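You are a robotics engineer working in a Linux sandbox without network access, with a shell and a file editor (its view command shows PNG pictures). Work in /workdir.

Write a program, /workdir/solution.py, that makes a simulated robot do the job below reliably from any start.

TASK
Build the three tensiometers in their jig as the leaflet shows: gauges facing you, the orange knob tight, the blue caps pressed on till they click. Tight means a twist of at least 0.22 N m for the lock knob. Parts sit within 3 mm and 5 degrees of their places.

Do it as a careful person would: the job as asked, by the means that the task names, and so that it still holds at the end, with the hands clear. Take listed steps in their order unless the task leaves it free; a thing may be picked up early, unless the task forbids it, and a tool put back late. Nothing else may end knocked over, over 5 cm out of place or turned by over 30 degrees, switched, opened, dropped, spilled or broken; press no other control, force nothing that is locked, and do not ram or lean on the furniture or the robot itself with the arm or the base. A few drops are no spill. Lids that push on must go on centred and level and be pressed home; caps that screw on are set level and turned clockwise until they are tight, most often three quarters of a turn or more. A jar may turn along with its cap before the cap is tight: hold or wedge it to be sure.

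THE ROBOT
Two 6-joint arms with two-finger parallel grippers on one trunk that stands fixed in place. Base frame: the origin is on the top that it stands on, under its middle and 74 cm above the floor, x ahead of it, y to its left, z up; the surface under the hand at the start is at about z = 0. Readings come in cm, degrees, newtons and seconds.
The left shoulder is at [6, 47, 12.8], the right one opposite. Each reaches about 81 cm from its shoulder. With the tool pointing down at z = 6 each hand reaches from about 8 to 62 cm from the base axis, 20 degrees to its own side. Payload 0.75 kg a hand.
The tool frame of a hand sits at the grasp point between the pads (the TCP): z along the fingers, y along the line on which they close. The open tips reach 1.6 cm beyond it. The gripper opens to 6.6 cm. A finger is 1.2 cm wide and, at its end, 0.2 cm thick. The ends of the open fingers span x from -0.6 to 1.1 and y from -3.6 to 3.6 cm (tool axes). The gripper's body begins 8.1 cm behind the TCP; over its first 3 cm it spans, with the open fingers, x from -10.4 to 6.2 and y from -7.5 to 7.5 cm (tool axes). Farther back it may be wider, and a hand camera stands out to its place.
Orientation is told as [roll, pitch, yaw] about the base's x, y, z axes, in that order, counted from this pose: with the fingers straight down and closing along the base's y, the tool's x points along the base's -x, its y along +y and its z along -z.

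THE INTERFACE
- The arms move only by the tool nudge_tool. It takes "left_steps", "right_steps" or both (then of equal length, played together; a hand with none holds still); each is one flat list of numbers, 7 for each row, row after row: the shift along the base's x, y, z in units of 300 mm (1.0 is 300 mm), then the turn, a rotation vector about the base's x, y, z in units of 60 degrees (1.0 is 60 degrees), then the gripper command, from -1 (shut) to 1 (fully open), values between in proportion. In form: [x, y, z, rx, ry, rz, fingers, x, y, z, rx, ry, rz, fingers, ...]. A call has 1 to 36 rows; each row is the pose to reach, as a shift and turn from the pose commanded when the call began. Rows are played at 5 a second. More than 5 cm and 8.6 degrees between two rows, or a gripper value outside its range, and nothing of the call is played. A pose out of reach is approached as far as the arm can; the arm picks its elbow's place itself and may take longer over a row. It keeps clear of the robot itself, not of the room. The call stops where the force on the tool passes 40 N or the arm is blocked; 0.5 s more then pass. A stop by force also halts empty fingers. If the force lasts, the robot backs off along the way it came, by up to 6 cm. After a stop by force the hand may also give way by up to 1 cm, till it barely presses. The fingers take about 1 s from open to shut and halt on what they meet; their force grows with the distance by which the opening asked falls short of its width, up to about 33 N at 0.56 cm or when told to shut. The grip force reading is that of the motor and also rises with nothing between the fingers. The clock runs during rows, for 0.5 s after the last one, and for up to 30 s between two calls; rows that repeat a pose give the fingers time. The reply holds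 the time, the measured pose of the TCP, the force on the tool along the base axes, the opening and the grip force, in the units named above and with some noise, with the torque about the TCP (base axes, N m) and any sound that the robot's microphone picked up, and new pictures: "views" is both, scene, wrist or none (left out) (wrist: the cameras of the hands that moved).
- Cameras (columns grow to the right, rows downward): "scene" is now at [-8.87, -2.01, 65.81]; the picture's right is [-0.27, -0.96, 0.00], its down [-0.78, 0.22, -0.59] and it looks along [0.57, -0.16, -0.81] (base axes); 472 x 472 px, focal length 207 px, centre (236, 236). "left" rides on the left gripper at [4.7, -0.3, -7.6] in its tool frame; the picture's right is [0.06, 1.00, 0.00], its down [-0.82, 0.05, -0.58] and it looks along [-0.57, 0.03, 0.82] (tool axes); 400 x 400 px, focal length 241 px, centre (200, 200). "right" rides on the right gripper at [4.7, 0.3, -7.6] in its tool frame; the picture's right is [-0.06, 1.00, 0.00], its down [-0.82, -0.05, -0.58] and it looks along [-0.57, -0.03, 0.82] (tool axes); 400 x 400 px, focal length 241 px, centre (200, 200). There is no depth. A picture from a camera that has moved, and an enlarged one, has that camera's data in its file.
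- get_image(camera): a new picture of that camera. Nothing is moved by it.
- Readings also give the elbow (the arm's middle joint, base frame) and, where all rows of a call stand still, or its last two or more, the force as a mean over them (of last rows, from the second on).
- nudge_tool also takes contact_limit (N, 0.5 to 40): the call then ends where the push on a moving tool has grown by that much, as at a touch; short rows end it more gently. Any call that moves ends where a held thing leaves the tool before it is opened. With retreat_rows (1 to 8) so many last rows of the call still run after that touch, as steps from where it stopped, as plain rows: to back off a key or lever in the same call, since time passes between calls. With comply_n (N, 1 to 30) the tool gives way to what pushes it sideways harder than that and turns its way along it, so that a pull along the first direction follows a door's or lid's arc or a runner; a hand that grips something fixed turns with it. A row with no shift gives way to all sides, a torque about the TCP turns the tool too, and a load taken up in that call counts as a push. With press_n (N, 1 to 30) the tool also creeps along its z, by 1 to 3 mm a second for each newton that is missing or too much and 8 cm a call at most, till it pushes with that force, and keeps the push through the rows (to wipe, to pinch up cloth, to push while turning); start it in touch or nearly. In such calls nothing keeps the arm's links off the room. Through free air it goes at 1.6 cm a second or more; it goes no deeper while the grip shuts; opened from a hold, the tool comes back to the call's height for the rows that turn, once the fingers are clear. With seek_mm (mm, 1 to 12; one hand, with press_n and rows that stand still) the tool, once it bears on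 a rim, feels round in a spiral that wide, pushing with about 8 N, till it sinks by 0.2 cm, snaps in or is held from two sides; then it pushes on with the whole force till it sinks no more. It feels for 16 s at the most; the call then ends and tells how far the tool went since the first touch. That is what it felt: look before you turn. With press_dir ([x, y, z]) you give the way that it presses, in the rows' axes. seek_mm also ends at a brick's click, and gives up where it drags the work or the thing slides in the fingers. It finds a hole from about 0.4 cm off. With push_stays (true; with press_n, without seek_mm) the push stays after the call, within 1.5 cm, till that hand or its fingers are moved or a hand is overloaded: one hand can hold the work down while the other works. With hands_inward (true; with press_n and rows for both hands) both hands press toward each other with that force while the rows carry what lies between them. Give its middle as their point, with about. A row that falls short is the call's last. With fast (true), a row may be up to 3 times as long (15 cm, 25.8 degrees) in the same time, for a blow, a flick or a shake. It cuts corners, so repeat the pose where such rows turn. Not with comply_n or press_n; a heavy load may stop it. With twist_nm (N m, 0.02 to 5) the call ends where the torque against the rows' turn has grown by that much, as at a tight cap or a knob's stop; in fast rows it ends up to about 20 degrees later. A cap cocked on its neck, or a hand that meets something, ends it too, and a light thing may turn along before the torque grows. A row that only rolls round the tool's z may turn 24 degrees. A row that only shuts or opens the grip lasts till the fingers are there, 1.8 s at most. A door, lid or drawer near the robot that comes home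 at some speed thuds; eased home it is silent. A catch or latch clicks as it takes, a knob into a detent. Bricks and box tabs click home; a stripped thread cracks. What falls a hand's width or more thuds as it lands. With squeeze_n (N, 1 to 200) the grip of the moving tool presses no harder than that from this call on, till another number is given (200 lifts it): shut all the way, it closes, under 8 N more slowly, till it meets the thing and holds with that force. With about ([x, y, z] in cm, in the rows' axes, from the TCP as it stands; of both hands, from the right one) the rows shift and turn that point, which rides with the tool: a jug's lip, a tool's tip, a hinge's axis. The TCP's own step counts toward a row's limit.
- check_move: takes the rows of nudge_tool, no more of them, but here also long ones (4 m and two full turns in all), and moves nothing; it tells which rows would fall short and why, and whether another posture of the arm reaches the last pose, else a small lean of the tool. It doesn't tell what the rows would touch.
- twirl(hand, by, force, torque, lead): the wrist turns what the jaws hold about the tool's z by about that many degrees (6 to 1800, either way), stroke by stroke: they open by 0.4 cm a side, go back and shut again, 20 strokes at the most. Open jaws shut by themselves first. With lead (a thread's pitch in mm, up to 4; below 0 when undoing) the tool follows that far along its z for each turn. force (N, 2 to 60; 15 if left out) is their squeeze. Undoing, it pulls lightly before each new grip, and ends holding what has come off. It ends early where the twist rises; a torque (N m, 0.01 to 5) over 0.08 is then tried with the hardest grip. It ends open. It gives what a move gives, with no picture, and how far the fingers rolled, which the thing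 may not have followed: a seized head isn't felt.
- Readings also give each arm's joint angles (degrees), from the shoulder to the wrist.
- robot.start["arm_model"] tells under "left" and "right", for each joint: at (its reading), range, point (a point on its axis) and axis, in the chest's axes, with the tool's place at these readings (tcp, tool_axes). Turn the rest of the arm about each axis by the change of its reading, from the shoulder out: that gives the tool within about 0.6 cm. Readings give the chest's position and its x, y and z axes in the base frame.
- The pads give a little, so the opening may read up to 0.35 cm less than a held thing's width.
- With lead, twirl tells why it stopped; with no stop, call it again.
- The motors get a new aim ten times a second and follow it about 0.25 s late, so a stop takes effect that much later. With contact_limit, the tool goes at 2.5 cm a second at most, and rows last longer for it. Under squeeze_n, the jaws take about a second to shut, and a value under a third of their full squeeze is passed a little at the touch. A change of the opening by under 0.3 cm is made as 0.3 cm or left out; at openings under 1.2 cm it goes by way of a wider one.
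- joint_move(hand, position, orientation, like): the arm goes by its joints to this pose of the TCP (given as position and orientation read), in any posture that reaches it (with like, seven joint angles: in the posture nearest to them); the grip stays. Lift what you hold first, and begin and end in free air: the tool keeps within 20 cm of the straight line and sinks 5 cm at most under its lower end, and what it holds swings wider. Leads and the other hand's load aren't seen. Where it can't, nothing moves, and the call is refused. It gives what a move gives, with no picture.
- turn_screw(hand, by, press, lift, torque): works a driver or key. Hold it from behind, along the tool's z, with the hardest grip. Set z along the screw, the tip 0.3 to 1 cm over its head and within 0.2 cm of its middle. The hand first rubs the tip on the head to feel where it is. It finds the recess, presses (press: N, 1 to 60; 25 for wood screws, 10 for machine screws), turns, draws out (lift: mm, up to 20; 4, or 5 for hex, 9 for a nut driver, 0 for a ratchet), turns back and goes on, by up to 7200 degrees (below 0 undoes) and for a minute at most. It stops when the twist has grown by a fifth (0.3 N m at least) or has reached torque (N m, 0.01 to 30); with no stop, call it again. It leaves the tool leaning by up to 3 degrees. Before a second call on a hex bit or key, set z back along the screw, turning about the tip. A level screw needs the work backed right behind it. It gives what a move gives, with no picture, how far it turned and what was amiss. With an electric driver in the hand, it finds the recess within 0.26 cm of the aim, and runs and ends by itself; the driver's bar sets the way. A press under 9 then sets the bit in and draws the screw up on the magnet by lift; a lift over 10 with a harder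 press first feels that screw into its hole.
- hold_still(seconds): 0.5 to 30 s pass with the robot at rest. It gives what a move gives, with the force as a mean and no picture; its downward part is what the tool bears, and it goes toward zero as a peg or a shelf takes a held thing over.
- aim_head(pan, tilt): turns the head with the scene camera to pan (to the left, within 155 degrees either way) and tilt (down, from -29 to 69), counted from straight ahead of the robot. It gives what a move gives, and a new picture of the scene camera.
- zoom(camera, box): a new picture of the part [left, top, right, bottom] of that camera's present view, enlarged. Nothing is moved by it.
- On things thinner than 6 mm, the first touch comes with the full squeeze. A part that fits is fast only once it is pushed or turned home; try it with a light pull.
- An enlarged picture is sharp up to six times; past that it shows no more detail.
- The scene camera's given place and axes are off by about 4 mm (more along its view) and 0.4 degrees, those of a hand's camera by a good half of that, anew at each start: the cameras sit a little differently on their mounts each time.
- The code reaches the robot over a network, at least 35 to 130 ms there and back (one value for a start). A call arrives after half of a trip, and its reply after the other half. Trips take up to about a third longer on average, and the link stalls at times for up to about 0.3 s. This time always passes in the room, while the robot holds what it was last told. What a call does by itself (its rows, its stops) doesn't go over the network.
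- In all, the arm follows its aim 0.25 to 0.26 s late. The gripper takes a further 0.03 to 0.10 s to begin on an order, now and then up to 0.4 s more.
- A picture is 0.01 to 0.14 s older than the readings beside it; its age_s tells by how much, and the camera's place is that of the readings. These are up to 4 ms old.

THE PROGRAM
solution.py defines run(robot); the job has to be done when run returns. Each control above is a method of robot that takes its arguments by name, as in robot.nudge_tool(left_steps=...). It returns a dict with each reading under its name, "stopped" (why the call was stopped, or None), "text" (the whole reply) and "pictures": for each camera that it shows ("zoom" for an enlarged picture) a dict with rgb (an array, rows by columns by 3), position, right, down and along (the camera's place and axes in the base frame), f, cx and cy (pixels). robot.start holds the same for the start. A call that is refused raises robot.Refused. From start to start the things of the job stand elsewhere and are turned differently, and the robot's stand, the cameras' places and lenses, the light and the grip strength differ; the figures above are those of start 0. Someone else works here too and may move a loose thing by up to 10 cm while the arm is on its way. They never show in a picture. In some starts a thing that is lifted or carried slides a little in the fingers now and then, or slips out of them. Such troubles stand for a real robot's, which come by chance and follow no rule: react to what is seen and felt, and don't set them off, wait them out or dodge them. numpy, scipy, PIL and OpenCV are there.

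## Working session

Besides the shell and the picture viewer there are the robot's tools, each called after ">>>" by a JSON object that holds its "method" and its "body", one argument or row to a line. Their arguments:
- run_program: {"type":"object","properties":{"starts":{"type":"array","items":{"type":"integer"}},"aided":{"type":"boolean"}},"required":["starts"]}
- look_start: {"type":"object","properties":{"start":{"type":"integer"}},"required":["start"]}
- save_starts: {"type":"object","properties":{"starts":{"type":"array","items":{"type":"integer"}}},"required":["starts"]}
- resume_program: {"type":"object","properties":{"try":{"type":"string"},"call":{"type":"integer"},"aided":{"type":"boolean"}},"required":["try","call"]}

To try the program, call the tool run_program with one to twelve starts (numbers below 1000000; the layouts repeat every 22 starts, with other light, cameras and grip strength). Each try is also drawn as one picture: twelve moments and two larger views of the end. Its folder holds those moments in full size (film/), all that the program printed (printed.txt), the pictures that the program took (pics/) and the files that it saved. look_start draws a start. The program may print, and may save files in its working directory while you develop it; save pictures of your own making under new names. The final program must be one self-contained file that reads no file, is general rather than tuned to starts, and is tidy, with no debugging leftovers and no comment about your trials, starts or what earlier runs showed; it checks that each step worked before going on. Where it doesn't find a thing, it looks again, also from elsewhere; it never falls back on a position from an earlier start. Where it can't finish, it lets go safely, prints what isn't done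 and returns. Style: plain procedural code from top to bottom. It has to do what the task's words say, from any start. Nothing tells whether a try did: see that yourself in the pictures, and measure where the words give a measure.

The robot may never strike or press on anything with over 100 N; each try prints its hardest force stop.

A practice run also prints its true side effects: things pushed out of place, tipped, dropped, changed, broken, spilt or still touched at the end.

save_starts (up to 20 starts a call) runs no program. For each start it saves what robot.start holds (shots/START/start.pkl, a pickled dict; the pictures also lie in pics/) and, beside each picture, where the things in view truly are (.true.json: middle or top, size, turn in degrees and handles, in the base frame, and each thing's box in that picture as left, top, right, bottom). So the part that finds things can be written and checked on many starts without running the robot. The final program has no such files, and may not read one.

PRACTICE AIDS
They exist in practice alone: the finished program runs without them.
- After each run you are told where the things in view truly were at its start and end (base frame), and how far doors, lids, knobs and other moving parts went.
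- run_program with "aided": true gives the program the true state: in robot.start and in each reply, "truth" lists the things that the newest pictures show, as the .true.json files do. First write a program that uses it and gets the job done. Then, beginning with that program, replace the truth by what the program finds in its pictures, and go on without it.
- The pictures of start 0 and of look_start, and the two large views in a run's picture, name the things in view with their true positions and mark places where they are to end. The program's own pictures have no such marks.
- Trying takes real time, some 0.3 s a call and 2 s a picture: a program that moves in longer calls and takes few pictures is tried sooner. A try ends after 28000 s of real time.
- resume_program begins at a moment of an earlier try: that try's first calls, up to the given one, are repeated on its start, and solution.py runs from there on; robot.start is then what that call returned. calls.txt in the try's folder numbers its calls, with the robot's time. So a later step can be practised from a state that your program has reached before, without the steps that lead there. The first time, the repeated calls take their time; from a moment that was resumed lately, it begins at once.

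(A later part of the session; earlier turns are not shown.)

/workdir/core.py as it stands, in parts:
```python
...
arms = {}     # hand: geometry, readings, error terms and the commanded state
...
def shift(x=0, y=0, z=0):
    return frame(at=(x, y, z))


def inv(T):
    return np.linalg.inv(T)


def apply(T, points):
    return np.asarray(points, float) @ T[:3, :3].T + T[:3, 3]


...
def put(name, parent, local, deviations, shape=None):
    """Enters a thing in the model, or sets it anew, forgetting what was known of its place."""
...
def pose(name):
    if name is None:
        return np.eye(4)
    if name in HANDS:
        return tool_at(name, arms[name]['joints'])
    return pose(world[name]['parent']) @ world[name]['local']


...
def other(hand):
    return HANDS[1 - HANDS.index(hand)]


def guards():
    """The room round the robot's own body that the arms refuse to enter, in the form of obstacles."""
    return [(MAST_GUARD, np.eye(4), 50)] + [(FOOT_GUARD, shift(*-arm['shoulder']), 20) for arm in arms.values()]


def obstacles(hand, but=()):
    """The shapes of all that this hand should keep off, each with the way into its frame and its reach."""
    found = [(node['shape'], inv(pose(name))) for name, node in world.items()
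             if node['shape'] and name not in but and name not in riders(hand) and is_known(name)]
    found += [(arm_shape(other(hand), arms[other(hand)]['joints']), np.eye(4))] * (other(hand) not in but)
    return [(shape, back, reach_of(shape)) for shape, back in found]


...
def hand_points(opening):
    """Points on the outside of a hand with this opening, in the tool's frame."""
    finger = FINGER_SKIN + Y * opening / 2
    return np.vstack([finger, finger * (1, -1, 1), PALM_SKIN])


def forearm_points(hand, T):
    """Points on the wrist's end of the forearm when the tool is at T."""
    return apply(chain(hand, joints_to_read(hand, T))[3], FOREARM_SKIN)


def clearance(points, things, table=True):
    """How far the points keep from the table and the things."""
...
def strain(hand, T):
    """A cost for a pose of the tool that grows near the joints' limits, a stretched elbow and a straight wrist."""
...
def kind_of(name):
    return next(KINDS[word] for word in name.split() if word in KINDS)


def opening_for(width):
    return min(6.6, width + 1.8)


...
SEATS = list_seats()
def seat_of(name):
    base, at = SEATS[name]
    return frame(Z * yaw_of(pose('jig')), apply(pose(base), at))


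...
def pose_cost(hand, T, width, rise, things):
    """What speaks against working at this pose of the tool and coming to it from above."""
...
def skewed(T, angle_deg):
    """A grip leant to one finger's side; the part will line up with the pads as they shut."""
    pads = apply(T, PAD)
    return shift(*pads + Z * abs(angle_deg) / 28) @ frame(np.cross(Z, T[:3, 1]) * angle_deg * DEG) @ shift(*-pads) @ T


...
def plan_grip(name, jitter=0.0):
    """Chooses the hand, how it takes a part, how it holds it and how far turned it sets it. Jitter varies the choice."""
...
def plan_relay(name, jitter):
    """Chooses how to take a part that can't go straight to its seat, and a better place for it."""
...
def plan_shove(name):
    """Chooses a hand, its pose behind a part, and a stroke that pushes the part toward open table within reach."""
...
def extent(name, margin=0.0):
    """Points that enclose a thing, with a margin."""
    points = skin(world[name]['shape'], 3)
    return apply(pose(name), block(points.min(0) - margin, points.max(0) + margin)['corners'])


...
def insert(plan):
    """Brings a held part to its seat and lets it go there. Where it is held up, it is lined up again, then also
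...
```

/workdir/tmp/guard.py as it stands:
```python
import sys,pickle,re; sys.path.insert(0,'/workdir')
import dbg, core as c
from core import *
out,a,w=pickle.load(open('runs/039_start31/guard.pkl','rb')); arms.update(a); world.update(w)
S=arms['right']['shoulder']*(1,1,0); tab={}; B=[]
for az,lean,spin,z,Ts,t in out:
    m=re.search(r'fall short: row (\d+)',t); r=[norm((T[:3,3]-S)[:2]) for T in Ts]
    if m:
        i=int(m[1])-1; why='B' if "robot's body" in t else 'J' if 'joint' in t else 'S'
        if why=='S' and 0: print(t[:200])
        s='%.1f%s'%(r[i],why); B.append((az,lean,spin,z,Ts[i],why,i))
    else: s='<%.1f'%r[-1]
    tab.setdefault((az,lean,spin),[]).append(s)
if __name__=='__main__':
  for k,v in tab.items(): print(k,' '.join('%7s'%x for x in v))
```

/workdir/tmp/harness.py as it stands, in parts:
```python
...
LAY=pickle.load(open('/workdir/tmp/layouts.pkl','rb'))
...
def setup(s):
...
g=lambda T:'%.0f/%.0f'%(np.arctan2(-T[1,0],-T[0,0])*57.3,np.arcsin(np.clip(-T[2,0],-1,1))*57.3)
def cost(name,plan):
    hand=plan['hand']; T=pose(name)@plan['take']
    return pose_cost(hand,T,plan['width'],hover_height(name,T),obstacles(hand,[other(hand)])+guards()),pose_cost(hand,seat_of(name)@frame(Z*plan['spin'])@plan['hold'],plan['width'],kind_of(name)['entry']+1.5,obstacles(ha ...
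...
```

```bash
cd /workdir && python3 - <<'EOF'
from PIL import Image, ImageDraw
import glob,os
fs=sorted(glob.glob('runs/049_start119/pics/*.png'))
print(len(fs))
sel=fs[-14:-2]
W=400
im=Image.new('RGB',(4*W,3*W))
for i,f in enumerate(sel):
    p=Image.open(f).convert('RGB'); print(os.path.basename(f),p.size)
    p.thumbnail((W,W)); ImageDraw.Draw(p).text((3,3),os.path.basename(f),fill='yellow')
    im.paste(p,((i%4)*W,(i//4)*W))
im.save('tmp/v119.png')
EOF
```

```text
174
709_zoom.png (472, 472)
710_zoom.png (472, 472)
711_zoom.png (472, 472)
712_zoom.png (472, 472)
713_zoom.png (472, 472)
714_zoom.png (472, 472)
715_zoom.png (472, 472)
718_zoom.png (400, 400)
720_zoom.png (472, 472)
721_zoom.png (472, 472)
722_zoom.png (472, 472)
723_zoom.png (472, 472)
```

View /workdir/tmp/v119.png

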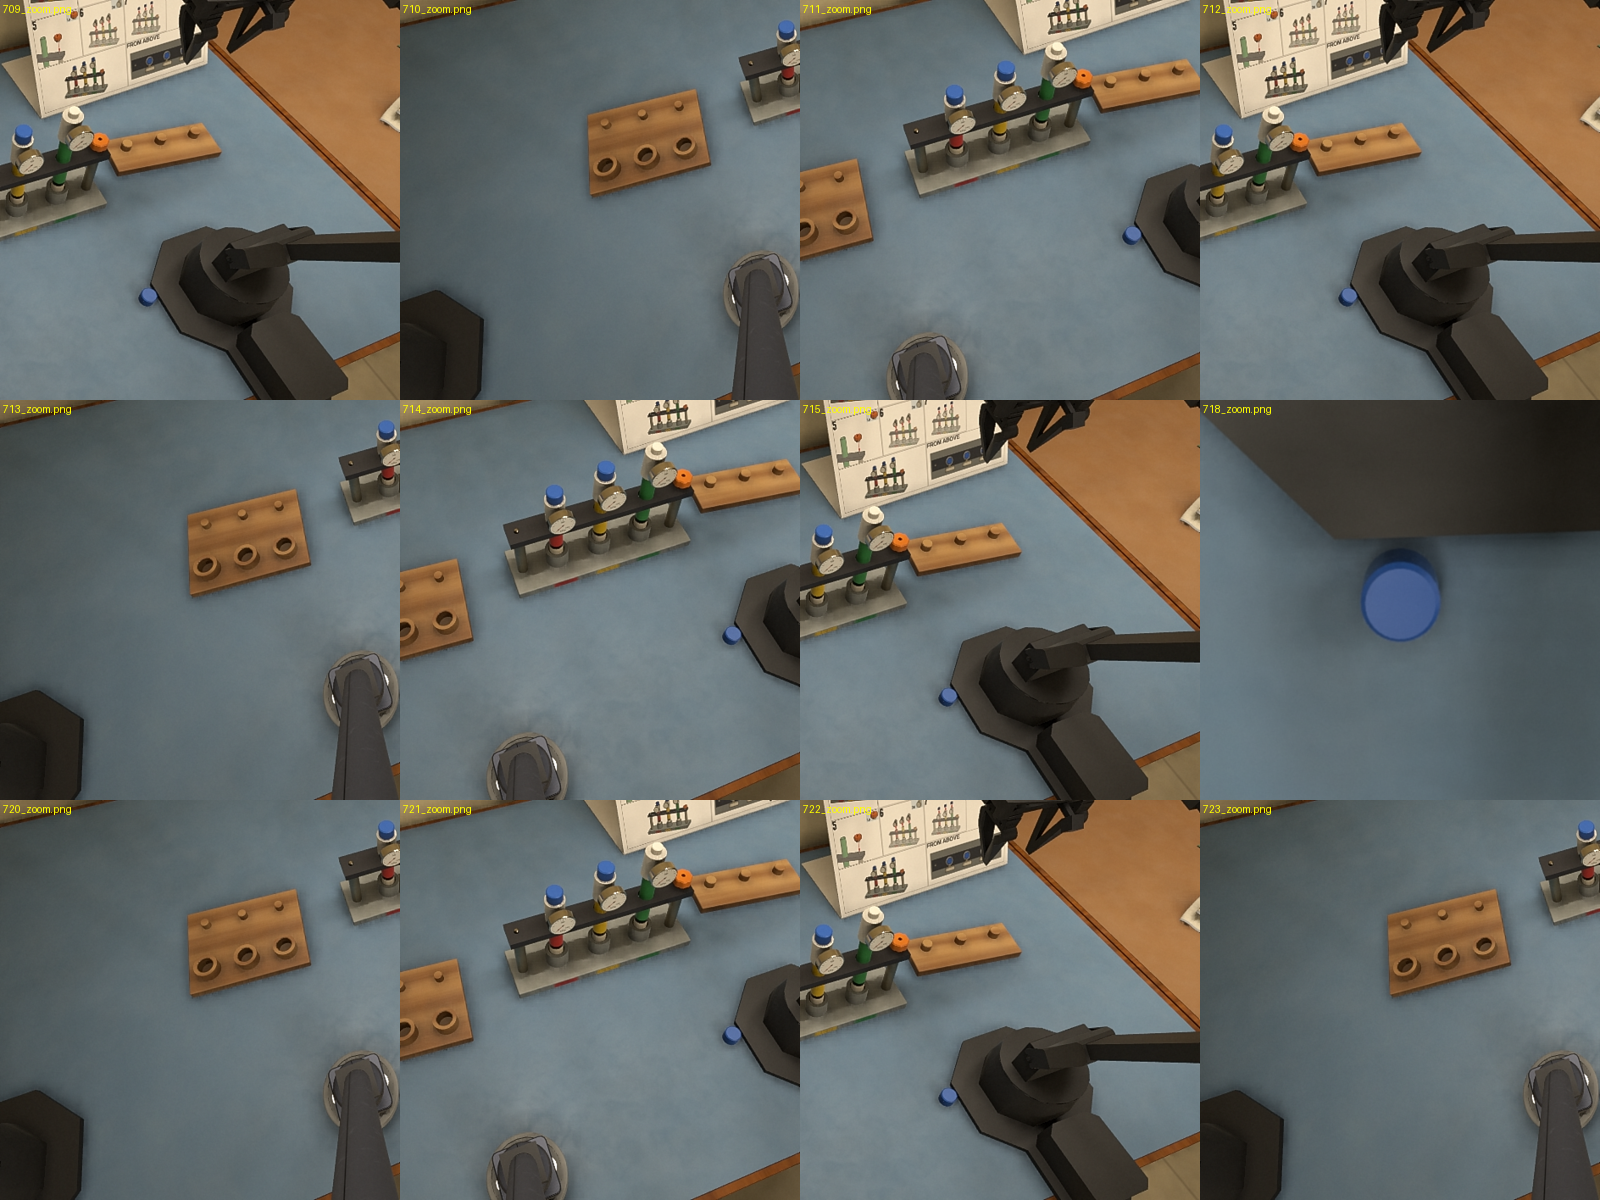

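```bash
cd /workdir && sed -n 1,200p src/g_plan.py | sed -n '1,28p;46,200p'; sed -n 123,215p src/f_move.py; grep -n "GUARD" src/*.py | head
```

```text
# ---------------------------------------------------------------- the parts and how to hold them

def grips(width, centres, headings, leans, best_lean, short=0.0, dislike=0.0):
    """Poses of the tool in a part's frame, with the pads at these centres or short of them.
    Each has a cost for being far from the best lean and from the first centre."""
    return [dict(pose=shift(*centre) @ pointing(heading * DEG, lean * DEG) @ shift(*-PAD - Z * short), width=width,
                 cost=dislike + abs(lean - best_lean) / 40 + norm(np.subtract(centre, centres[0])) / 6)
            for centre in centres for heading in headings for lean in leans]


def round_grips(width, heights, leans, best_lean, middles):
    """Grips on a round part: for it standing, for it lying, and for only shifting it."""
    centres = np.outer(heights, Z)
    return (grips(width, centres, [0], leans, best_lean) + grips(width, centres, [0], (45, 57, 68, -45, -57), 57, 0.3, 3)
            + grips(width, np.outer(middles, Z), [0], (90, 70, 110, -90, -70, -110, 130, -130), 90, 0.4, MAKESHIFT))


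MAKESHIFT = 30   # a grip of this cost or more only serves to lay a part down anew
ALL_ROUND = [frame(Z * angle * DEG) for angle in range(0, 360, 15)]
LYING = [frame(Y * np.pi / 2), frame(Y * np.pi / 2) @ frame(Z * np.pi)]
UPSIDE_DOWN = frame(Y * np.pi)

# entry: how high over its seat a part first meets what takes it; lift: how far up it is free of its holder;
# push: the force that seats it; stands: how high over its seat it stays till it is turned home;
# turns: the turns that leave it looking the same; rests: how it can be laid down; falls: how else it may land.
DEFAULTS = dict(lift=3.0, stands=0.0, turns=ALL_ROUND, skews=[0], spins=[0], rests=LYING, falls=[UPRIGHT])
                 + [frame(axis * 28 * DEG) for axis in (0 * X, X, -X, Y, -Y)],
                 grips=[grip for grip in grips(3.0, [Z * 3.5], (0, -15, 15, 180, 165, 195, 150, 210), range(-60, 61, 15), 15)
                        if distance_to(HEAD[2:], apply(grip['pose'], hand_points(2.85))).min() > 0.45]
                 + grips(5.0, [(-1, 0, 3.0)], (90, -90), (45, 57, 68, -45, -57), 50, dislike=4)
                 + grips(5.0, [(-1, 0, z) for z in (2.7, 1.7, 3.7)], (90, -90), (90, 70, 110, 130, -90, -70, -110, -130), 90,
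                         0.3, MAKESHIFT)
                 + grips(3.0, [Z * 2.7], [180], (90, 110, -90), 90, dislike=MAKESHIFT)),
    'cap': dict(DEFAULTS, entry=0.95, lift=2.0, push=22, skews=(0, -6, 6), rests=[UPRIGHT] + LYING, falls=[UPSIDE_DOWN],
                grips=round_grips(2.4, [1.35], range(-30, 46, 15), 25, [0.9]) + grips(2.4, [Z], [0], [-22], 25, 0.4, 2)),
}


def kind_of(name):
    return next(KINDS[word] for word in name.split() if word in KINDS)


def opening_for(width):
    return min(6.6, width + 1.8)


def list_seats():
    """Each part, in the leaflet's order, with the thing that takes it and its place on that thing."""
    seats = {f'tip {index}': ('jig', (0, y, PLATE_TOP)) for index, y in enumerate(STATIONS.values())}
    seats.update({f'{colour} shaft': (f'tip {index}', (0, 0, 5.0)) for index, colour in enumerate(STATIONS)})
    seats.update(bar=('jig', (0, 0, POST_TOP)), knob=('jig', (0, -POST_Y, POST_TOP + BAR_THICKNESS)))
    seats.update({f'head {index}': (f'{colour} shaft', (0, 0, SHAFT_LENGTH[colour] - 1.6))
                  for index, colour in enumerate(STATIONS)})
    seats.update({f'cap {index}': (f'head {index}', (0, 0, 4.5)) for index in range(3)})
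    return seats


SEATS = list_seats()


def seat_of(name):
    base, at = SEATS[name]
    return frame(Z * yaw_of(pose('jig')), apply(pose(base), at))


def height_of(name):
    return pose(name)[2, 3] - seat_of(name)[2, 3]


def is_seated(name):
    miss = pose(name)[:3, 3] - seat_of(name)[:3, 3]
    return norm(miss[:2]) < 0.5 and -0.3 < miss[2] < kind_of(name)['stands'] + 0.25 and tilt_of(pose(name)) < 7 * DEG


# ---------------------------------------------------------------- planning

def pose_cost(hand, T, width, rise, things):
    """What speaks against working at this pose of the tool and coming to it from above."""
    if T[2, 2] > -0.3:
        return np.inf
    high = shift(z=rise) @ T
    cost = strain(hand, T) + strain(hand, high) / 2
    if cost > 30 or np.abs(joints_to_read(hand, high) - joints_to_read(hand, T)).max() > 70 * DEG:
        return np.inf
    points = np.vstack([apply(T, hand_points(opening_for(width))), forearm_points(hand, T)])
    for height in (0, rise / 2, rise):
        room = clearance(points + Z * height, things)
        if room < 0.1:
            return np.inf
        cost += (max(0, 1.8 - room) / 1.1) ** 2
    points = (points + Z * np.arange(rise + 2, 24, 2)[:, None, None]).reshape(-1, 3)
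    room = clearance(points[points[:, 2] < TALLEST + 2.2], things, table=False)
    return cost + (max(0, 2.2 - room) / 0.6) ** 2 if room > 0.6 else np.inf


def hover_height(name, T):
    """How far above T the tool is clear of a part's top."""
    return max(3.0, extent(name)[:, 2].max() + 2.5 - T[2, 3])


def skewed(T, angle_deg):
    """A grip leant to one finger's side; the part will line up with the pads as they shut."""
    pads = apply(T, PAD)
    return shift(*pads + Z * abs(angle_deg) / 28) @ frame(np.cross(Z, T[:3, 1]) * angle_deg * DEG) @ shift(*-pads) @ T


def best_take(hand, name, grip, most, jitter):
    """The cost and the pose, in the part's frame, of the best way round to take it with a grip; None over the most."""
    kind, place, things, options = kind_of(name), pose(name), obstacles(hand, [other(hand)]) + guards(), []
    top = extent(name)[:, 2].max()
    for turn in kind['turns']:
        for skew in kind['skews'] if tilt_of(place) < 20 * DEG else [0]:
            T = place @ turn @ skewed(grip['pose'], skew)
            cost = pose_cost(hand, T, grip['width'], max(3.0, top + 2.5 - T[2, 3]), things)
            options.append((cost + abs(skew) / 3 + jitter * link['random'].random(), T))
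    for cost, T in sorted(options, key=lambda option: option[0]):
        if cost < most and is_allowed(hand, T):
            return cost, inv(place) @ T


def plan_grip(name, jitter=0.0):
    """Chooses the hand, how it takes a part, how it holds it and how far turned it sets it. Jitter varies the choice."""
    kind, seat, best, best_cost = kind_of(name), seat_of(name), None, MAKESHIFT
    rise = kind['entry'] + 1.5
    for hand in HANDS:
        things = obstacles(hand, [other(hand), name])
        for grip in sorted(kind['grips'], key=lambda grip: grip['cost']):
            if grip['cost'] >= best_cost:
                break
            options = [(pose_cost(hand, seat @ frame(Z * spin * DEG) @ turn @ grip['pose'], grip['width'], rise, things)
                        + np.sqrt(abs(spin)) / 2 + jitter * link['random'].random(), turn @ grip['pose'], spin * DEG)
                       for turn in kind['turns'] for spin in ([0] if is_seated(name) else kind['spins'])]
            cost, hold, spin = min(options, key=lambda option: option[0])
            cost += grip['cost'] + 0.4 * (hand != link['worker'])
            taken = cost < best_cost and best_take(hand, name, grip, best_cost - cost, jitter)
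            if taken:
                best = dict(name=name, hand=hand, take=taken[1], hold=hold, spin=spin, width=grip['width'])
                best_cost = cost + taken[0]
    return best


def free_places(hand, name, hold, width):
    """Poses in which a part that is held so can be laid on the table, the best first."""
    whole, things, options = skin(world[name]['shape'], 1.0), obstacles(hand, [other(hand), name]) + guards(), []
    for rest in kind_of(name)['rests']:
        rest = resting(name, rest, 0) @ frame(Z * np.arctan2(hold[0, 1], hold[1, 1]) * is_round(name))
        if (rest @ hold)[2, 2] > -0.5 or abs((rest @ hold)[2, 1]) > 0.2:
            continue
        for x, y, yaw in np.mgrid[13:44:5, -52:37:8, 0:360:30].reshape(3, -1).T:
            place = frame(Z * yaw * DEG, (x, y, 0)) @ shift(*apply(rest, whole.mean(0)) * (-1, -1, 0)) @ rest
            cost = pose_cost(hand, place @ hold, width, 4, things)
            room = cost < 10 and clearance(apply(place, whole), things, table=False)
            if room > 1.5:
                options.append((cost + 3 - room + norm(place[:2, 3] - pose(name)[:2, 3]) / 20 + tilt_of(rest)
                                + abs(y - seat_of(name)[1, 3]) / 30, place))
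    return [place for _, place in sorted(options, key=lambda option: option[0])]


def good_place(name, places):
    """One of these places from where a part can be taken straight to its seat."""
    node, before = world[name], dict(world[name])
    for index in (0, 1, 2, 4, 7, 12, 20, 35, 60, 100):
        if index < len(places):
            node.update(parent=None, local=places[index])
            plan = plan_grip(name)
            node.update(before)
            if plan:
                return places[index]


def plan_relay(name, jitter):
    """Chooses how to take a part that can't go straight to its seat, and a better place for it."""
    options = [(taken[0] + grip['cost'] % MAKESHIFT, taken[1], hand, grip)
               for hand in HANDS for grip in kind_of(name)['grips']
               if (taken := best_take(hand, name, grip, MAKESHIFT, jitter))]
    for _, take, hand, grip in sorted(options, key=lambda option: option[0])[:12]:
        place = good_place(name, free_places(hand, name, grip['pose'], grip['width']))
        if place is not None:
            return dict(name=name, hand=hand, take=take, hold=grip['pose'], place=place, width=grip['width'])


    """The room round the robot's own body that the arms refuse to enter, in the form of obstacles."""
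    return [(MAST_GUARD, np.eye(4), 50)] + [(FOOT_GUARD, shift(*-arm['shoulder']), 20) for arm in arms.values()]


def obstacles(hand, but=()):
    """The shapes of all that this hand should keep off, each with the way into its frame and its reach."""
    found = [(node['shape'], inv(pose(name))) for name, node in world.items()
             if node['shape'] and name not in but and name not in riders(hand) and is_known(name)]
    found += [(arm_shape(other(hand), arms[other(hand)]['joints']), np.eye(4))] * (other(hand) not in but)
    return [(shape, back, reach_of(shape)) for shape, back in found]


def reach_of(shape):
    """How far a shape reaches from its origin."""
    return max(norm(solid['corners']).max() if 'planes' in solid else
               norm(solid['base'][:3, 3]) + np.hypot(solid['radius'], np.abs(solid['span']).max()) for solid in shape)


def hand_points(opening):
    """Points on the outside of a hand with this opening, in the tool's frame."""
    finger = FINGER_SKIN + Y * opening / 2
    return np.vstack([finger, finger * (1, -1, 1), PALM_SKIN])


def forearm_points(hand, T):
    """Points on the wrist's end of the forearm when the tool is at T."""
    return apply(chain(hand, joints_to_read(hand, T))[3], FOREARM_SKIN)


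def clearance(points, things, table=True):
    """How far the points keep from the table and the things."""
    least = points[:, 2].min() if table else 3.0
    for shape, back, reach in things:
        own = apply(back, points)
        near = norm(own) < reach + 3
        if near.any():
            least = min(least, distance_to(shape, own[near]).min())
    return least


def strain(hand, T):
    """A cost for a pose of the tool that grows near the joints' limits, a stretched elbow and a straight wrist."""
    joints = joints_to_read(hand, T)
    if not in_range(joints) or joints[2] < 22 * DEG:
        return np.inf
    margins = np.minimum(joints - JOINT_LOW, JOINT_HIGH - joints)
    lacks = np.r_[55 * DEG - joints[2], 35 * DEG - joints[4], joints[4] - 112 * DEG,
                  15 * DEG - margins[[1, 3, 5]], 15 * DEG - 8 * margins[0]].clip(0)
    return ((lacks / (12 * DEG)) ** 2).sum() + 0.15 * joints[3] ** 2 + 0.05 * joints[5] ** 2


def above(T, height):
    """A pose of the tool this much higher, and farther out where the hand would come too near the robot's body."""
    T = shift(z=height) @ T
    for shape, back, _ in guards():
        outward = apply(back, T[:3, 3]) * (1, 1, 0)
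        while distance_to(shape, apply(back @ T, hand_points(4.5))).min() < 1.2:
            T = shift(*0.3 * outward / norm(outward)) @ T
    return T


def is_allowed(hand, T):
    """Asks the robot whether it can come down to a pose, and a little nearer still, if that lies close to its body."""
    if clearance(apply(T, hand_points(6.6)), guards(), table=False) > 2.5:
        return True
    body = min((np.zeros(3), arms[hand]['shoulder']), key=lambda point: norm(point - T[:3, 3]))
    inward = (body - T[:3, 3]) * (1, 1, 0)
    stops = raised(hand, above(T, 3), 22), above(T, 3), shift(*0.3 * inward / norm(inward)) @ T
    way = [joints_to_read(hand, stop) for stop in stops]
    way.insert(0, (arms[hand]['joints'] + way[0]) / 2)
    rows = [float(number) for joints in way for number in row_to(hand, command_for(hand, joints))]
    return 'short' not in link['robot'].check_move(**{hand + '_steps': rows})['text']


def raised(hand, T, height):
    """The tool's pose lifted to a height, drawn in and unbent as far as the arm needs for that."""
    if T[2, 3] >= height:
        return T
    T = shift(z=height - T[2, 3]) @ T
    inward = (arms[hand]['shoulder'] - chain(hand, joints_for(hand, T))[4][:3, 3]) * (1, 1, 0)
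    for _ in range(20):
        if joints_to_read(hand, T)[2] < 25 * DEG:
            T = shift(*inward / norm(inward)) @ T
    return tool_at(hand, joints_to_read(hand, T).clip(JOINT_LOW, JOINT_HIGH))


def travel(hand, goal):
    """Takes the hand to a pose by the lowest way that is clear."""
    if norm(difference(above(pose(hand), 0), pose(hand))) > 0.5:
        move(hand, above(pose(hand), 0), push=0)
    start, things, load = pose(hand), obstacles(hand), load_of(hand)
    own = points = hand_points(arms[hand]['opening'])
    if load:
src/b_things.py:59:FOOT_GUARD, MAST_GUARD = [rod(11.2, -12.8, -4.5)], [rod(6.4, 0, 4.4), rod(4.7, 0, 45, frame(-Y * 14 * DEG))]
src/f_move.py:124:    return [(MAST_GUARD, np.eye(4), 50)] + [(FOOT_GUARD, shift(*-arm['shoulder']), 20) for arm in arms.values()]
```

```bash
cd /workdir && awk '{print $4}' runs/049_start119/calls.txt | sort | uniq -c; grep -n check_move runs/049_start119/calls.txt | tail; ls -t tmp/*.py | head -50 | tr '\n' ' '; echo; cat dev.py | head -60; grep -n "FOOT\|def begin" -A3 src/b_things.py src/c_model.py | head -70
```

```text
      1 aim_head
      7 check_move
    493 nudge_tool
    170 zoom
540:540 991.5 s check_move
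541:541 991.5 s check_move
542:542 992.2 s check_move
543:543 992.2 s check_move
544:544 993.6 s check_move
580:580 1047.6 s check_move
581:581 1049.2 s check_move
tmp/core_049.py tmp/core_048.py tmp/sol_drop.py tmp/t105.py tmp/t104.py tmp/t103.py tmp/t102.py tmp/si_reg2.py tmp/core_old.py tmp/t101.py tmp/t100.py tmp/core_044.py tmp/caps.py tmp/t96.py tmp/t51.py tmp/si_old.py tmp/si_reg.py tmp/firstlook.py tmp/t91.py tmp/core_043.py tmp/sol_full.py tmp/unused.py tmp/t85.py tmp/core_042.py tmp/t65b.py tmp/t45c.py tmp/sol_slide.py tmp/col2.py tmp/tslide2.py tmp/tslide.py tmp/t45b.py tmp/t45.py tmp/dump_inhand.py tmp/core_041.py tmp/inhand.py tmp/t65.py tmp/si5.py tmp/core_037.py tmp/guard2.py tmp/guard.py tmp/stops.py tmp/t35.py tmp/si.py tmp/si4.py tmp/si3.py tmp/si2.py tmp/tfind.py tmp/moved.py tmp/harness.py tmp/core_025.py 
import numpy as np, pickle, time
from scipy.spatial.transform import Rotation as Rot
R0 = np.diag([-1., 1., -1.])
LOG = []
class Rec:
    def __init__(s, robot):
        s.robot = robot; s.start = robot.start; s.last = robot.start; s.Refused = robot.Refused; s.n = 0
        LOG.append(dict(call='start', args={}, r=robot.start, n=0))
    def __getattr__(s, name):
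        def f(**kw):
            t = time.time()
            s.n += 1
            r = getattr(s.robot, name)(**kw)
            if 'left_position' in r: s.last = r
            LOG.append(dict(call=name, args=kw, r=r, n=s.n, real=time.time() - t))
            return r
        return f
def dump():
    pickle.dump(LOG, open('log.pkl', 'wb'))
def rot(rpy): return Rot.from_euler('xyz', rpy, degrees=True).as_matrix() @ R0
def rpy(R): return Rot.from_matrix(R @ R0).as_euler('xyz', degrees=True)
def pose(r, hand): return np.array(r[hand + '_position']), rot(r[hand + '_orientation'])
def tool(az, lean, roll=0):
    return Rot.from_euler('z', az, degrees=True).as_matrix() @ Rot.from_euler('y', -lean, degrees=True).as_matrix() @ Rot.from_euler('z', roll, degrees=True).as_matrix() @ R0
GRIP = {'left': 1., 'right': 1.}
def rows(dp, rv, g, step=3.0, turn=7.0, hold=0):
    n = max(1, int(np.ceil(max(np.linalg.norm(dp) / step, np.degrees(np.linalg.norm(rv)) / turn))))
    out = []
    for k in list(range(1, n + 1)) + [n] * hold:
        out += list(np.array(dp) * k / n / 30) + list(np.degrees(rv) * k / n / 60) + [g]
    return [float(x) for x in out]
def shift(rb, hand, dp, rv=(0, 0, 0), step=3.0, hold=0, **kw):
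    return rb.nudge_tool(**{hand + '_steps': rows(np.array(dp, float), np.array(rv, float), GRIP[hand], step=step, hold=hold)}, **kw)
def go(rb, hand, p, R, step=3.0, hold=1, **kw):
    p0, Ra = pose(rb.last, hand)
    return shift(rb, hand, np.array(p) - p0, Rot.from_matrix(R @ Ra.T).as_rotvec(), step=step, hold=hold, **kw)
def look_at(target, az, lean, dist):
    R = tool(az, lean)
    along = R @ np.array([-0.57, 0, 0.82]); cam = np.array(target) - dist * along
    return cam - R @ np.array([4.7, 0, -7.6]), R
def px(p, P):
    d = np.array(P) - p['position']
    return p['cx'] + p['f'] * (d @ p['right']) / (d @ p['along']), p['cy'] + p['f'] * (d @ p['down']) / (d @ p['along'])
def zoom_at(rb, cam, pic, P, w):
    u, v = px(pic, P); n = pic['rgb'].shape[0]
    u = int(np.clip(u, w, n - w)); v = int(np.clip(v, w, n - w))
    return rb.zoom(camera=cam, box=[u - w, v - w, u + w, v + w])
from vis import *
J6=[0,1,3,4,5,6]
def chain(st,h,q):
    m=st['arm_model'][h]; T=frame(p=st['chest position']); A=[];P=[]
    for i,k in enumerate(J6):
        a=np.array(m['axis'][k]); a/=np.linalg.norm(a); p=np.array(m['point'][k])
        A.append(T[:3,:3]@a); P.append(apply(T,p))
        R=turn(a*np.radians(q[i]-m['at'][k])); T=T@frame(R,p-R@p)
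    U,_,Vt=np.linalg.svd(np.array(m['tool_axes']).T)
    T=T@frame(U@Vt,m['tcp']); A=np.array(A); P=np.array(P)
    return T,np.r_[np.cross(A,T[:3,3]-P).T,A.T]
def ik(st,h,T,q):
    q=np.array(q,float)
src/b_things.py:56:ARM_FOOT = [rod(10.2, -12.8, -12, rings=(), sides=False), rod(6.6, -12, -5, rings=(), sides=False),
src/b_things.py-57-            rod(4.5, -5, 2.5, rings=(), sides=False)]
src/b_things.py-58-MAST = [rod(4, 0, 2, rings=(), sides=False), rod(2.3, 0, 45, frame(-Y * 14 * DEG), rings=(), sides=False)]
src/b_things.py:59:FOOT_GUARD, MAST_GUARD = [rod(11.2, -12.8, -4.5)], [rod(6.4, 0, 4.4), rod(4.7, 0, 45, frame(-Y * 14 * DEG))]
src/b_things.py-60-
src/b_things.py-61-# Bounds on brightness, red against blue and green against both, as logarithms relative to the mat.
src/b_things.py-62-COLOURS = {'red': ((-2.5, 1.0, -1.5), (0.6, 4, -0.15)), 'yellow': ((-1.5, 1.0, 0.25), (1.2, 4, 1.5)),
--
src/c_model.py:183:def begin(robot):
src/c_model.py-184-    """Sets up the model of the robot from its first readings."""
src/c_model.py-185-    start = robot.start
src/c_model.py-186-    for table in (link, world, arms, belief):
--
src/c_model.py:203:        put(hand + ' foot', None, shift(*arm['shoulder']), np.zeros(6), ARM_FOOT)
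src/c_model.py-204-    put('mast', None, np.eye(4), np.zeros(6), MAST)
src/c_model.py-205-    note(start)
```

```bash
cd /workdir && cat tmp/guard2.py; echo ------; cat tmp/caps.py | head -70; echo ------; cat tmp/harness.py | head -70; ls runs | grep -i -E "^03[5-9]|^04[0-1]" | tr '\n' ' '
```

```text
import sys; sys.path.insert(0,'/workdir/tmp')
from guard import *
P=hand_points(6.6)
def bound(shape,T):
    d=(T[:3,3]-S)*(1,1,0); r=norm(d); d/=r
    for dr in np.arange(4,-4.1,-.2):
        if distance_to(shape,apply(shift(*d*dr)@T,P)-arms['right']['shoulder']).min()<0: return dr-0.2
    return -4
sel=[b for b in B if b[0]==55]
def show(shape):
    t={}
    for az,lean,spin,z,T,why,i in sel: t.setdefault((lean,spin),[]).append(bound(shape,T))
    for k,v in t.items(): print(k,np.round(v,1))
show(FOOT_GUARD)
best=[]
for r1 in (10.3,10.6,10.9,11.2):
  for top in (-5,-4.5,-4,-3.6):
    sh=[rod(r1,-12.8,top)]; e=np.array([bound(sh,b[4]) for b in sel if b[3]<9]); best.append((np.abs(e).mean(),r1,top,e.min(),e.max()))
for b in sorted(best)[:5]: print(np.round(b,2))
import pickle
LAY=pickle.load(open('/workdir/tmp/layouts.pkl','rb'))
print([(s,round(min(np.hypot(t['centre'][0]-6,t['centre'][1]+47) for t in LAY[s]['things'] if 'cap' in t['name'] or 'knob' in t['name']),1)) for s in range(22)])
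------
import re,glob,numpy as np
rows=[]
for f in sorted(glob.glob('/workdir/runs/04[1-9]_start*/log.txt')):
    cur=None
    for l in open(f):
        if "LINE_UP ['cap" in l and 'True' in l: cur=[]; snap=False
        elif cur is not None and '  move' in l:
            m=re.search(r'miss \[(.*?)\].*push ([\d.]+) .* h (-?[\d.]+)',l)
            if m: cur.append((float(m.group(2)),float(m.group(3)),np.hypot(*map(float,m.group(1).split()[:2]))))
        elif cur is not None and 'heard' in l: snap=True
        elif cur is not None and 'LOWER' in l:
            hi=[(p,h) for (p,h,_),(_,h0,_) in zip(cur[1:],cur) if p>3 and h0>.4]
            rows.append((f.split('/')[-2],l.split()[0],snap,cur)); 
            if hi or not snap: print(f.split('/')[-2],l.split()[0],snap,' '.join('%.0f:%.2f'%(p,h) for p,h,_ in cur))
            cur=None
print(len(rows),sum(r[2] for r in rows)); print('snap push',np.percentile([r[3][-1][0] for r in rows if r[2]],[0,10,50,90,100]))
print('height before snap',np.percentile([r[3][-2][1] for r in rows if r[2]],[0,10,50,90,100]))
------
import sys,pickle,time; sys.path.insert(0,'/workdir')
import dbg, core as c
from core import *
LAY=pickle.load(open('/workdir/tmp/layouts.pkl','rb'))
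def oracle(hand,T): return clearance(apply(T,hand_points(5.5)),guards(),table=False)>0.6
c.is_allowed=oracle
def setup(s):
    st=pickle.load(open(f'/workdir/shots/{s}/start.pkl','rb')); begin(dbg.Fake(st)); list_things(); L=LAY[s]; Z6=np.zeros(6)
    by=lambda k:[t for t in L['things'] if k in t['name']]
    put('jig',None,shift(round(L['jig'][0,3]/5)*5+.5,L['jig'][1,3]),Z6)
    put('leaflet',None,shift(pose('jig')[0,3]+(15 if s in (4,8) else 17),pose('jig')[1,3]-8),Z6,L['leaflet'][1])
    tips=by('porous'); yaw=(tips[0]['yaw']+180)*DEG; mid=np.mean([t['centre'] for t in tips],0)*(1,1,0)
    put('shaft board',None,frame(Z*yaw,mid)@shift(4.2),Z6)
    for t in by('tensiometer shaft'):
        n={7.5:'red',9.5:'yellow',11.5:'green'}[t['size'][2]]+' shaft'; world[n]['local']=inv(pose('shaft board'))@shift(*t['centre'][:2],BOARD_TOP)
    hs=sorted(by('gauge head'),key=lambda t:-t['centre'][1]); gb=by('gauge board')
    yaw=(gb[0]['yaw']+90)*DEG if gb else (hs[0]['yaw']+76)*DEG
    put('gauge board',None,frame(Z*yaw,np.array((gb[0] if gb else hs[1])['centre'])*(1,1,0)),Z6)
    for i,t in enumerate(hs): world[f'head {i}']['local']=world[f'head {i}']['local']@frame(Z*((t['yaw']+90)*DEG-yaw))
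    b=by('steady')[0]; put('bar',None,frame(Z*(b['yaw']+90)*DEG,np.array(b['centre'])*(1,1,0)),Z6)
    put('knob',None,shift(*by('knob')[0]['centre'][:2]),Z6)
    for i,t in enumerate(by('filler')): put(f'cap {i}',None,shift(*t['centre'][:2]),Z6)
    for h in HANDS:
        arms[h]['joints']=joints_for(h,shift(*arms[h]['shoulder']*(1,1,0))@shift(23,0,29)@pointing(0,10*DEG))
g=lambda T:'%.0f/%.0f'%(np.arctan2(-T[1,0],-T[0,0])*57.3,np.arcsin(np.clip(-T[2,0],-1,1))*57.3)
def cost(name,plan):
    hand=plan['hand']; T=pose(name)@plan['take']
    return pose_cost(hand,T,plan['width'],hover_height(name,T),obstacles(hand,[other(hand)])+guards()),pose_cost(hand,seat_of(name)@frame(Z*plan['spin'])@plan['hold'],plan['width'],kind_of(name)['entry']+1.5,obstacles(hand,[other(hand),name]))
if __name__=='__main__':
  for s in [int(a) for a in sys.argv[1:]]:
    setup(s); t0=time.time(); line=[]
    for name in SEATS:
        plan=plan_for(name,0)
        if not plan: line.append(name+' NONE')
        elif 'place' in plan: line.append(name+' RELAY')
        else:
            link['worker']=plan['hand']; a,b=cost(name,plan)
            if a+b>4 or plan['spin']: line.append('%s %s %s>%s h%.0f s%.0f (%.0f,%.0f)'%(name,plan['hand'][0],g(pose(name)@plan['take']),g(seat_of(name)@plan['hold']),plan['hold'][2,3],plan['spin']/DEG,a,b))
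        put(name,'jig',inv(pose('jig'))@seat_of(name),np.zeros(6))
    print(s,'%.0fs'%(time.time()-t0),' | '.join(line),flush=True)
035_start6 036_start3 037_start25 037_start29 037_start31 038_start29 039_start31 040_start29 041_start45 041_start47 041_start49 041_start50 041_start51 041_start52 041_start53 041_start54 041_start56 041_start57 041_start64 041_start65 
```

```bash
cd /workdir && cat tmp/guard.py | head -50; cat > tmp/t110.py <<'EOF'
import sys; sys.path.insert(0,'/workdir/tmp')
from harness import *
print([np.round(t['centre'],1) for t in LAY[9]['things'] if 'cap' in t['name']])
setup(9)
for name in list(SEATS)[:-1]: put(name,'jig',inv(pose('jig'))@seat_of(name),np.zeros(6))
print(arms['right']['shoulder'])
c.is_allowed=lambda h,T: True
for xy in [(8.3,-35.1),(8.3,-34.9),(8.3,-35.3),(8.3,-35.5),(8.3,-35.7),(8.0,-35.1),(8.6,-35.1)]:
    put('cap 2',None,shift(*xy),np.zeros(6))
    t0=time.time(); plan=plan_grip('cap 2')
    if plan:
        T=pose('cap 2')@plan['take']; print(xy,plan['hand'],g(T),np.round(cost('cap 2',plan),1),np.round(clearance(apply(T,hand_points(4.2)),guards(),table=False),2), '%.1f'%(time.time()-t0))
    else: print(xy,None, bool(plan_relay('cap 2',0)), bool(plan_shove('cap 2')))
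EOF
OMP_NUM_THREADS=1 python3 tmp/t110.py; grep -h "cap" runs/041_start53/printed.txt 2>/dev/null | head -20
```

```text
import sys,pickle,re; sys.path.insert(0,'/workdir')
import dbg, core as c
from core import *
out,a,w=pickle.load(open('runs/039_start31/guard.pkl','rb')); arms.update(a); world.update(w)
S=arms['right']['shoulder']*(1,1,0); tab={}; B=[]
for az,lean,spin,z,Ts,t in out:
    m=re.search(r'fall short: row (\d+)',t); r=[norm((T[:3,3]-S)[:2]) for T in Ts]
    if m:
        i=int(m[1])-1; why='B' if "robot's body" in t else 'J' if 'joint' in t else 'S'
        if why=='S' and 0: print(t[:200])
        s='%.1f%s'%(r[i],why); B.append((az,lean,spin,z,Ts[i],why,i))
    else: s='<%.1f'%r[-1]
    tab.setdefault((az,lean,spin),[]).append(s)
if __name__=='__main__':
  for k,v in tab.items(): print(k,' '.join('%7s'%x for x in v))
[array([  8.3, -35.1,   0.9]), array([ 12.8, -36.5,   0.9]), array([ 18.2, -57.1,   0.9])]
[  5.98 -47.    12.8 ]
(8.3, -35.1) None False False
(8.3, -34.9) None False False
(8.3, -35.3) None False False
(8.3, -35.5) None False False
(8.3, -35.7) None False False
(8.0, -35.1) None False False
(8.6, -35.1) None False False
```

```bash
cd /workdir && for d in runs/04[1-8]_start*; do s=${d##*start}; if [ $((s%22)) = 9 ]; then echo $d $(tail -1 $d/printed.txt); grep -a "cap 2" $d/log.txt | head -8 | cut -c1-200; fi; done; cat > tmp/t111.py <<'EOF'
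import sys; sys.path.insert(0,'/workdir/tmp')
from harness import *
setup(9)
for name in list(SEATS)[:-1]: put(name,'jig',inv(pose('jig'))@seat_of(name),np.zeros(6))
put('cap 2',None,shift(8.3,-35.1),np.zeros(6))
hand='right'; name='cap 2'; kind=kind_of(name); place=pose(name); things=obstacles(hand,[other(hand)]); top=extent(name)[:,2].max()
rows=[]
for gi,grip in enumerate(kind['grips']):
  for turn in kind['turns']:
    for skew in (0,-6,6,-12,12):
        T=place@turn@skewed(grip['pose'],skew)
        if T[2,2]>-0.3: continue
        rise=max(3.0,top+2.5-T[2,3]); high=shift(z=rise)@T
        s1,s2=strain(hand,T),strain(hand,high)
        if not np.isfinite(s1): continue
        pts=np.vstack([apply(T,hand_points(opening_for(grip['width']))),forearm_points(hand,T)])
        r=[clearance(pts+Z*h,things) for h in (0,rise/2,rise)]; rg=[clearance(pts+Z*h,guards(),table=False) for h in (0,rise/2,rise)]
        rows.append((min(min(r),min(rg)),gi,grip['cost'],g(T),skew,s1,s2,np.round(r,1),np.round(rg,1),pose_cost(hand,T,grip['width'],rise,things+guards())))
for r in sorted(rows,key=lambda r:-r[0])[:30]: print('%.2f g%d c%.1f %s skew %d strain %.1f %.1f'%r[:7],*r[7:])
EOF
OMP_NUM_THREADS=1 python3 tmp/t111.py
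```

```text
runs/041_start53 The three tensiometers are built.
7 SIGHT scene camera cap 2 1 1.32 [  8.1 -35.1  -0. ] t0 y2;
7 SIGHT scene camera cap 2 1 1.23 [  8.1 -35.1  -0. ] t0 y-0;
7 ADOPT cap 2 True [  8.05 -35.09  -0.  ] tilt 0 yaw 1 fit 0.76 col 1.00
622 CHECKPOINT cap 2 622
624 PLAN cap 2 right at [  8.84 -35.04  -0.  ] tilt 0 (head 78 lean 16 z 2.2) (head 0 lean 15 z 23.0) spin 0 w 2.40
627 look right cap 2 + 0.75,1.00 d0.17 
629 look right cap 2 + 0.77,1.00 d0.05 
633 TAKE ['cap 2'] True
0.27 g19 c3.2 77/-22 skew -6 strain 0.0 0.0 [0.4 0.8 1.9] [0.3 0.3 0.3] inf
0.26 g19 c3.2 80/-21 skew -12 strain 0.0 0.0 [0.4 0.7 1.9] [0.3 0.3 0.3] inf
0.21 g1 c1.0 77/-15 skew -6 strain 0.0 0.0 [0.4 0.8 1.9] [0.2 0.2 0.2] inf
0.20 g1 c1.0 78/-15 skew -12 strain 0.0 0.0 [0.4 0.7 1.9] [0.2 0.2 0.2] inf
0.19 g7 c3.0 -87/55 skew 12 strain 1.3 1.3 [0.6 0.8 2.1] [0.2 0.2 0.2] inf
0.19 g6 c3.3 -93/44 skew 12 strain 1.1 1.2 [0.6 0.8 2. ] [0.2 0.2 0.2] inf
0.15 g9 c5.5 81/-45 skew -6 strain 0.0 0.0 [0.6 0.9 2.1] [0.1 0.1 0.1] inf
0.14 g9 c5.5 87/-44 skew -12 strain 0.0 0.0 [0.6 0.8 2.1] [0.1 0.1 0.1] inf
0.07 g4 c0.1 -98/29 skew 12 strain 0.9 1.0 [0.3 0.7 1.8] [0.1 0.1 0.1] inf
0.04 g0 c1.4 78/-30 skew -6 strain 0.0 0.0 [0.3 0.8 1.9] [0. 0. 0.] inf
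0.03 g0 c1.4 82/-29 skew -12 strain 0.0 0.0 [0.3 0.7 1.8] [0. 0. 0.] inf
0.02 g19 c3.2 95/-21 skew -12 strain 0.0 0.0 [0.4 0.7 1.9] [0. 0. 0.] inf
-0.03 g5 c0.5 -93/44 skew 12 strain 1.1 1.2 [0.3 0.7 1.9] [-0. -0. -0.] inf
-0.15 g1 c1.0 93/-15 skew -12 strain 0.0 0.0 [0.4 0.7 1.9] [-0.1 -0.  -0. ] inf
-0.17 g4 c0.1 -83/29 skew 12 strain 0.8 0.8 [0.3 0.7 1.8] [-0.2 -0.2 -0.2] inf
-0.22 g0 c1.4 97/-29 skew -12 strain 0.9 0.9 [0.3 0.7 1.8] [-0.2 -0.2 -0.2] inf
-0.22 g3 c0.2 -103/15 skew 6 strain 1.9 inf [-0.2 -0.1  1.3] [-0.1 -0.1 -0. ] inf
-0.23 g3 c0.2 -102/15 skew 12 strain 0.5 0.7 [-0.2  0.1  1.4] [-0.2  0.   0.1] inf
-0.23 g19 c3.2 65/-21 skew -12 strain 0.0 0.0 [0.4 0.7 1.9] [-0.2 -0.2 -0.2] inf
-0.25 g19 c3.2 62/-22 skew -6 strain 0.0 0.0 [0.4 0.8 1.9] [-0.2 -0.2 -0.2] inf
-0.26 g19 c3.2 60/-22 skew 0 strain 0.0 0.0 [0.4 1.  2. ] [-0.3 -0.3 -0.3] inf
-0.33 g6 c3.3 -108/44 skew 12 strain 1.8 2.0 [0.6 0.8 2. ] [-0.3 -0.3 -0.3] inf
-0.33 g7 c3.0 -102/55 skew 12 strain 1.8 2.0 [0.6 0.8 2.1] [-0.3 -0.3 -0.3] inf
-0.34 g7 c3.0 -138/55 skew -12 strain 0.7 0.7 [0.6 0.8 2.1] [-0.3 -0.3 -0.3] inf
-0.34 g7 c3.0 -129/57 skew -6 strain 1.6 1.5 [0.6 0.9 2.1] [-0.3 -0.3 -0.3] inf
-0.35 g6 c3.3 -132/44 skew -12 strain 1.5 1.5 [0.6 0.8 2. ] [-0.3 -0.3 -0.3] inf
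-0.35 g6 c3.3 -126/45 skew -6 strain 1.3 1.2 [0.5 0.9 2.1] [-0.3 -0.3 -0.3] inf
-0.37 g9 c5.5 72/-44 skew -12 strain 0.0 0.0 [0.6 0.8 2.1] [-0.4 -0.4 -0.4] inf
-0.38 g9 c5.5 66/-45 skew -6 strain 0.0 0.0 [0.6 0.9 2.1] [-0.4 -0.4 -0.4] inf
-0.39 g9 c5.5 60/-45 skew 0 strain 0.0 0.0 [0.6 1.  2.2] [-0.4 -0.4 -0.4] inf
```

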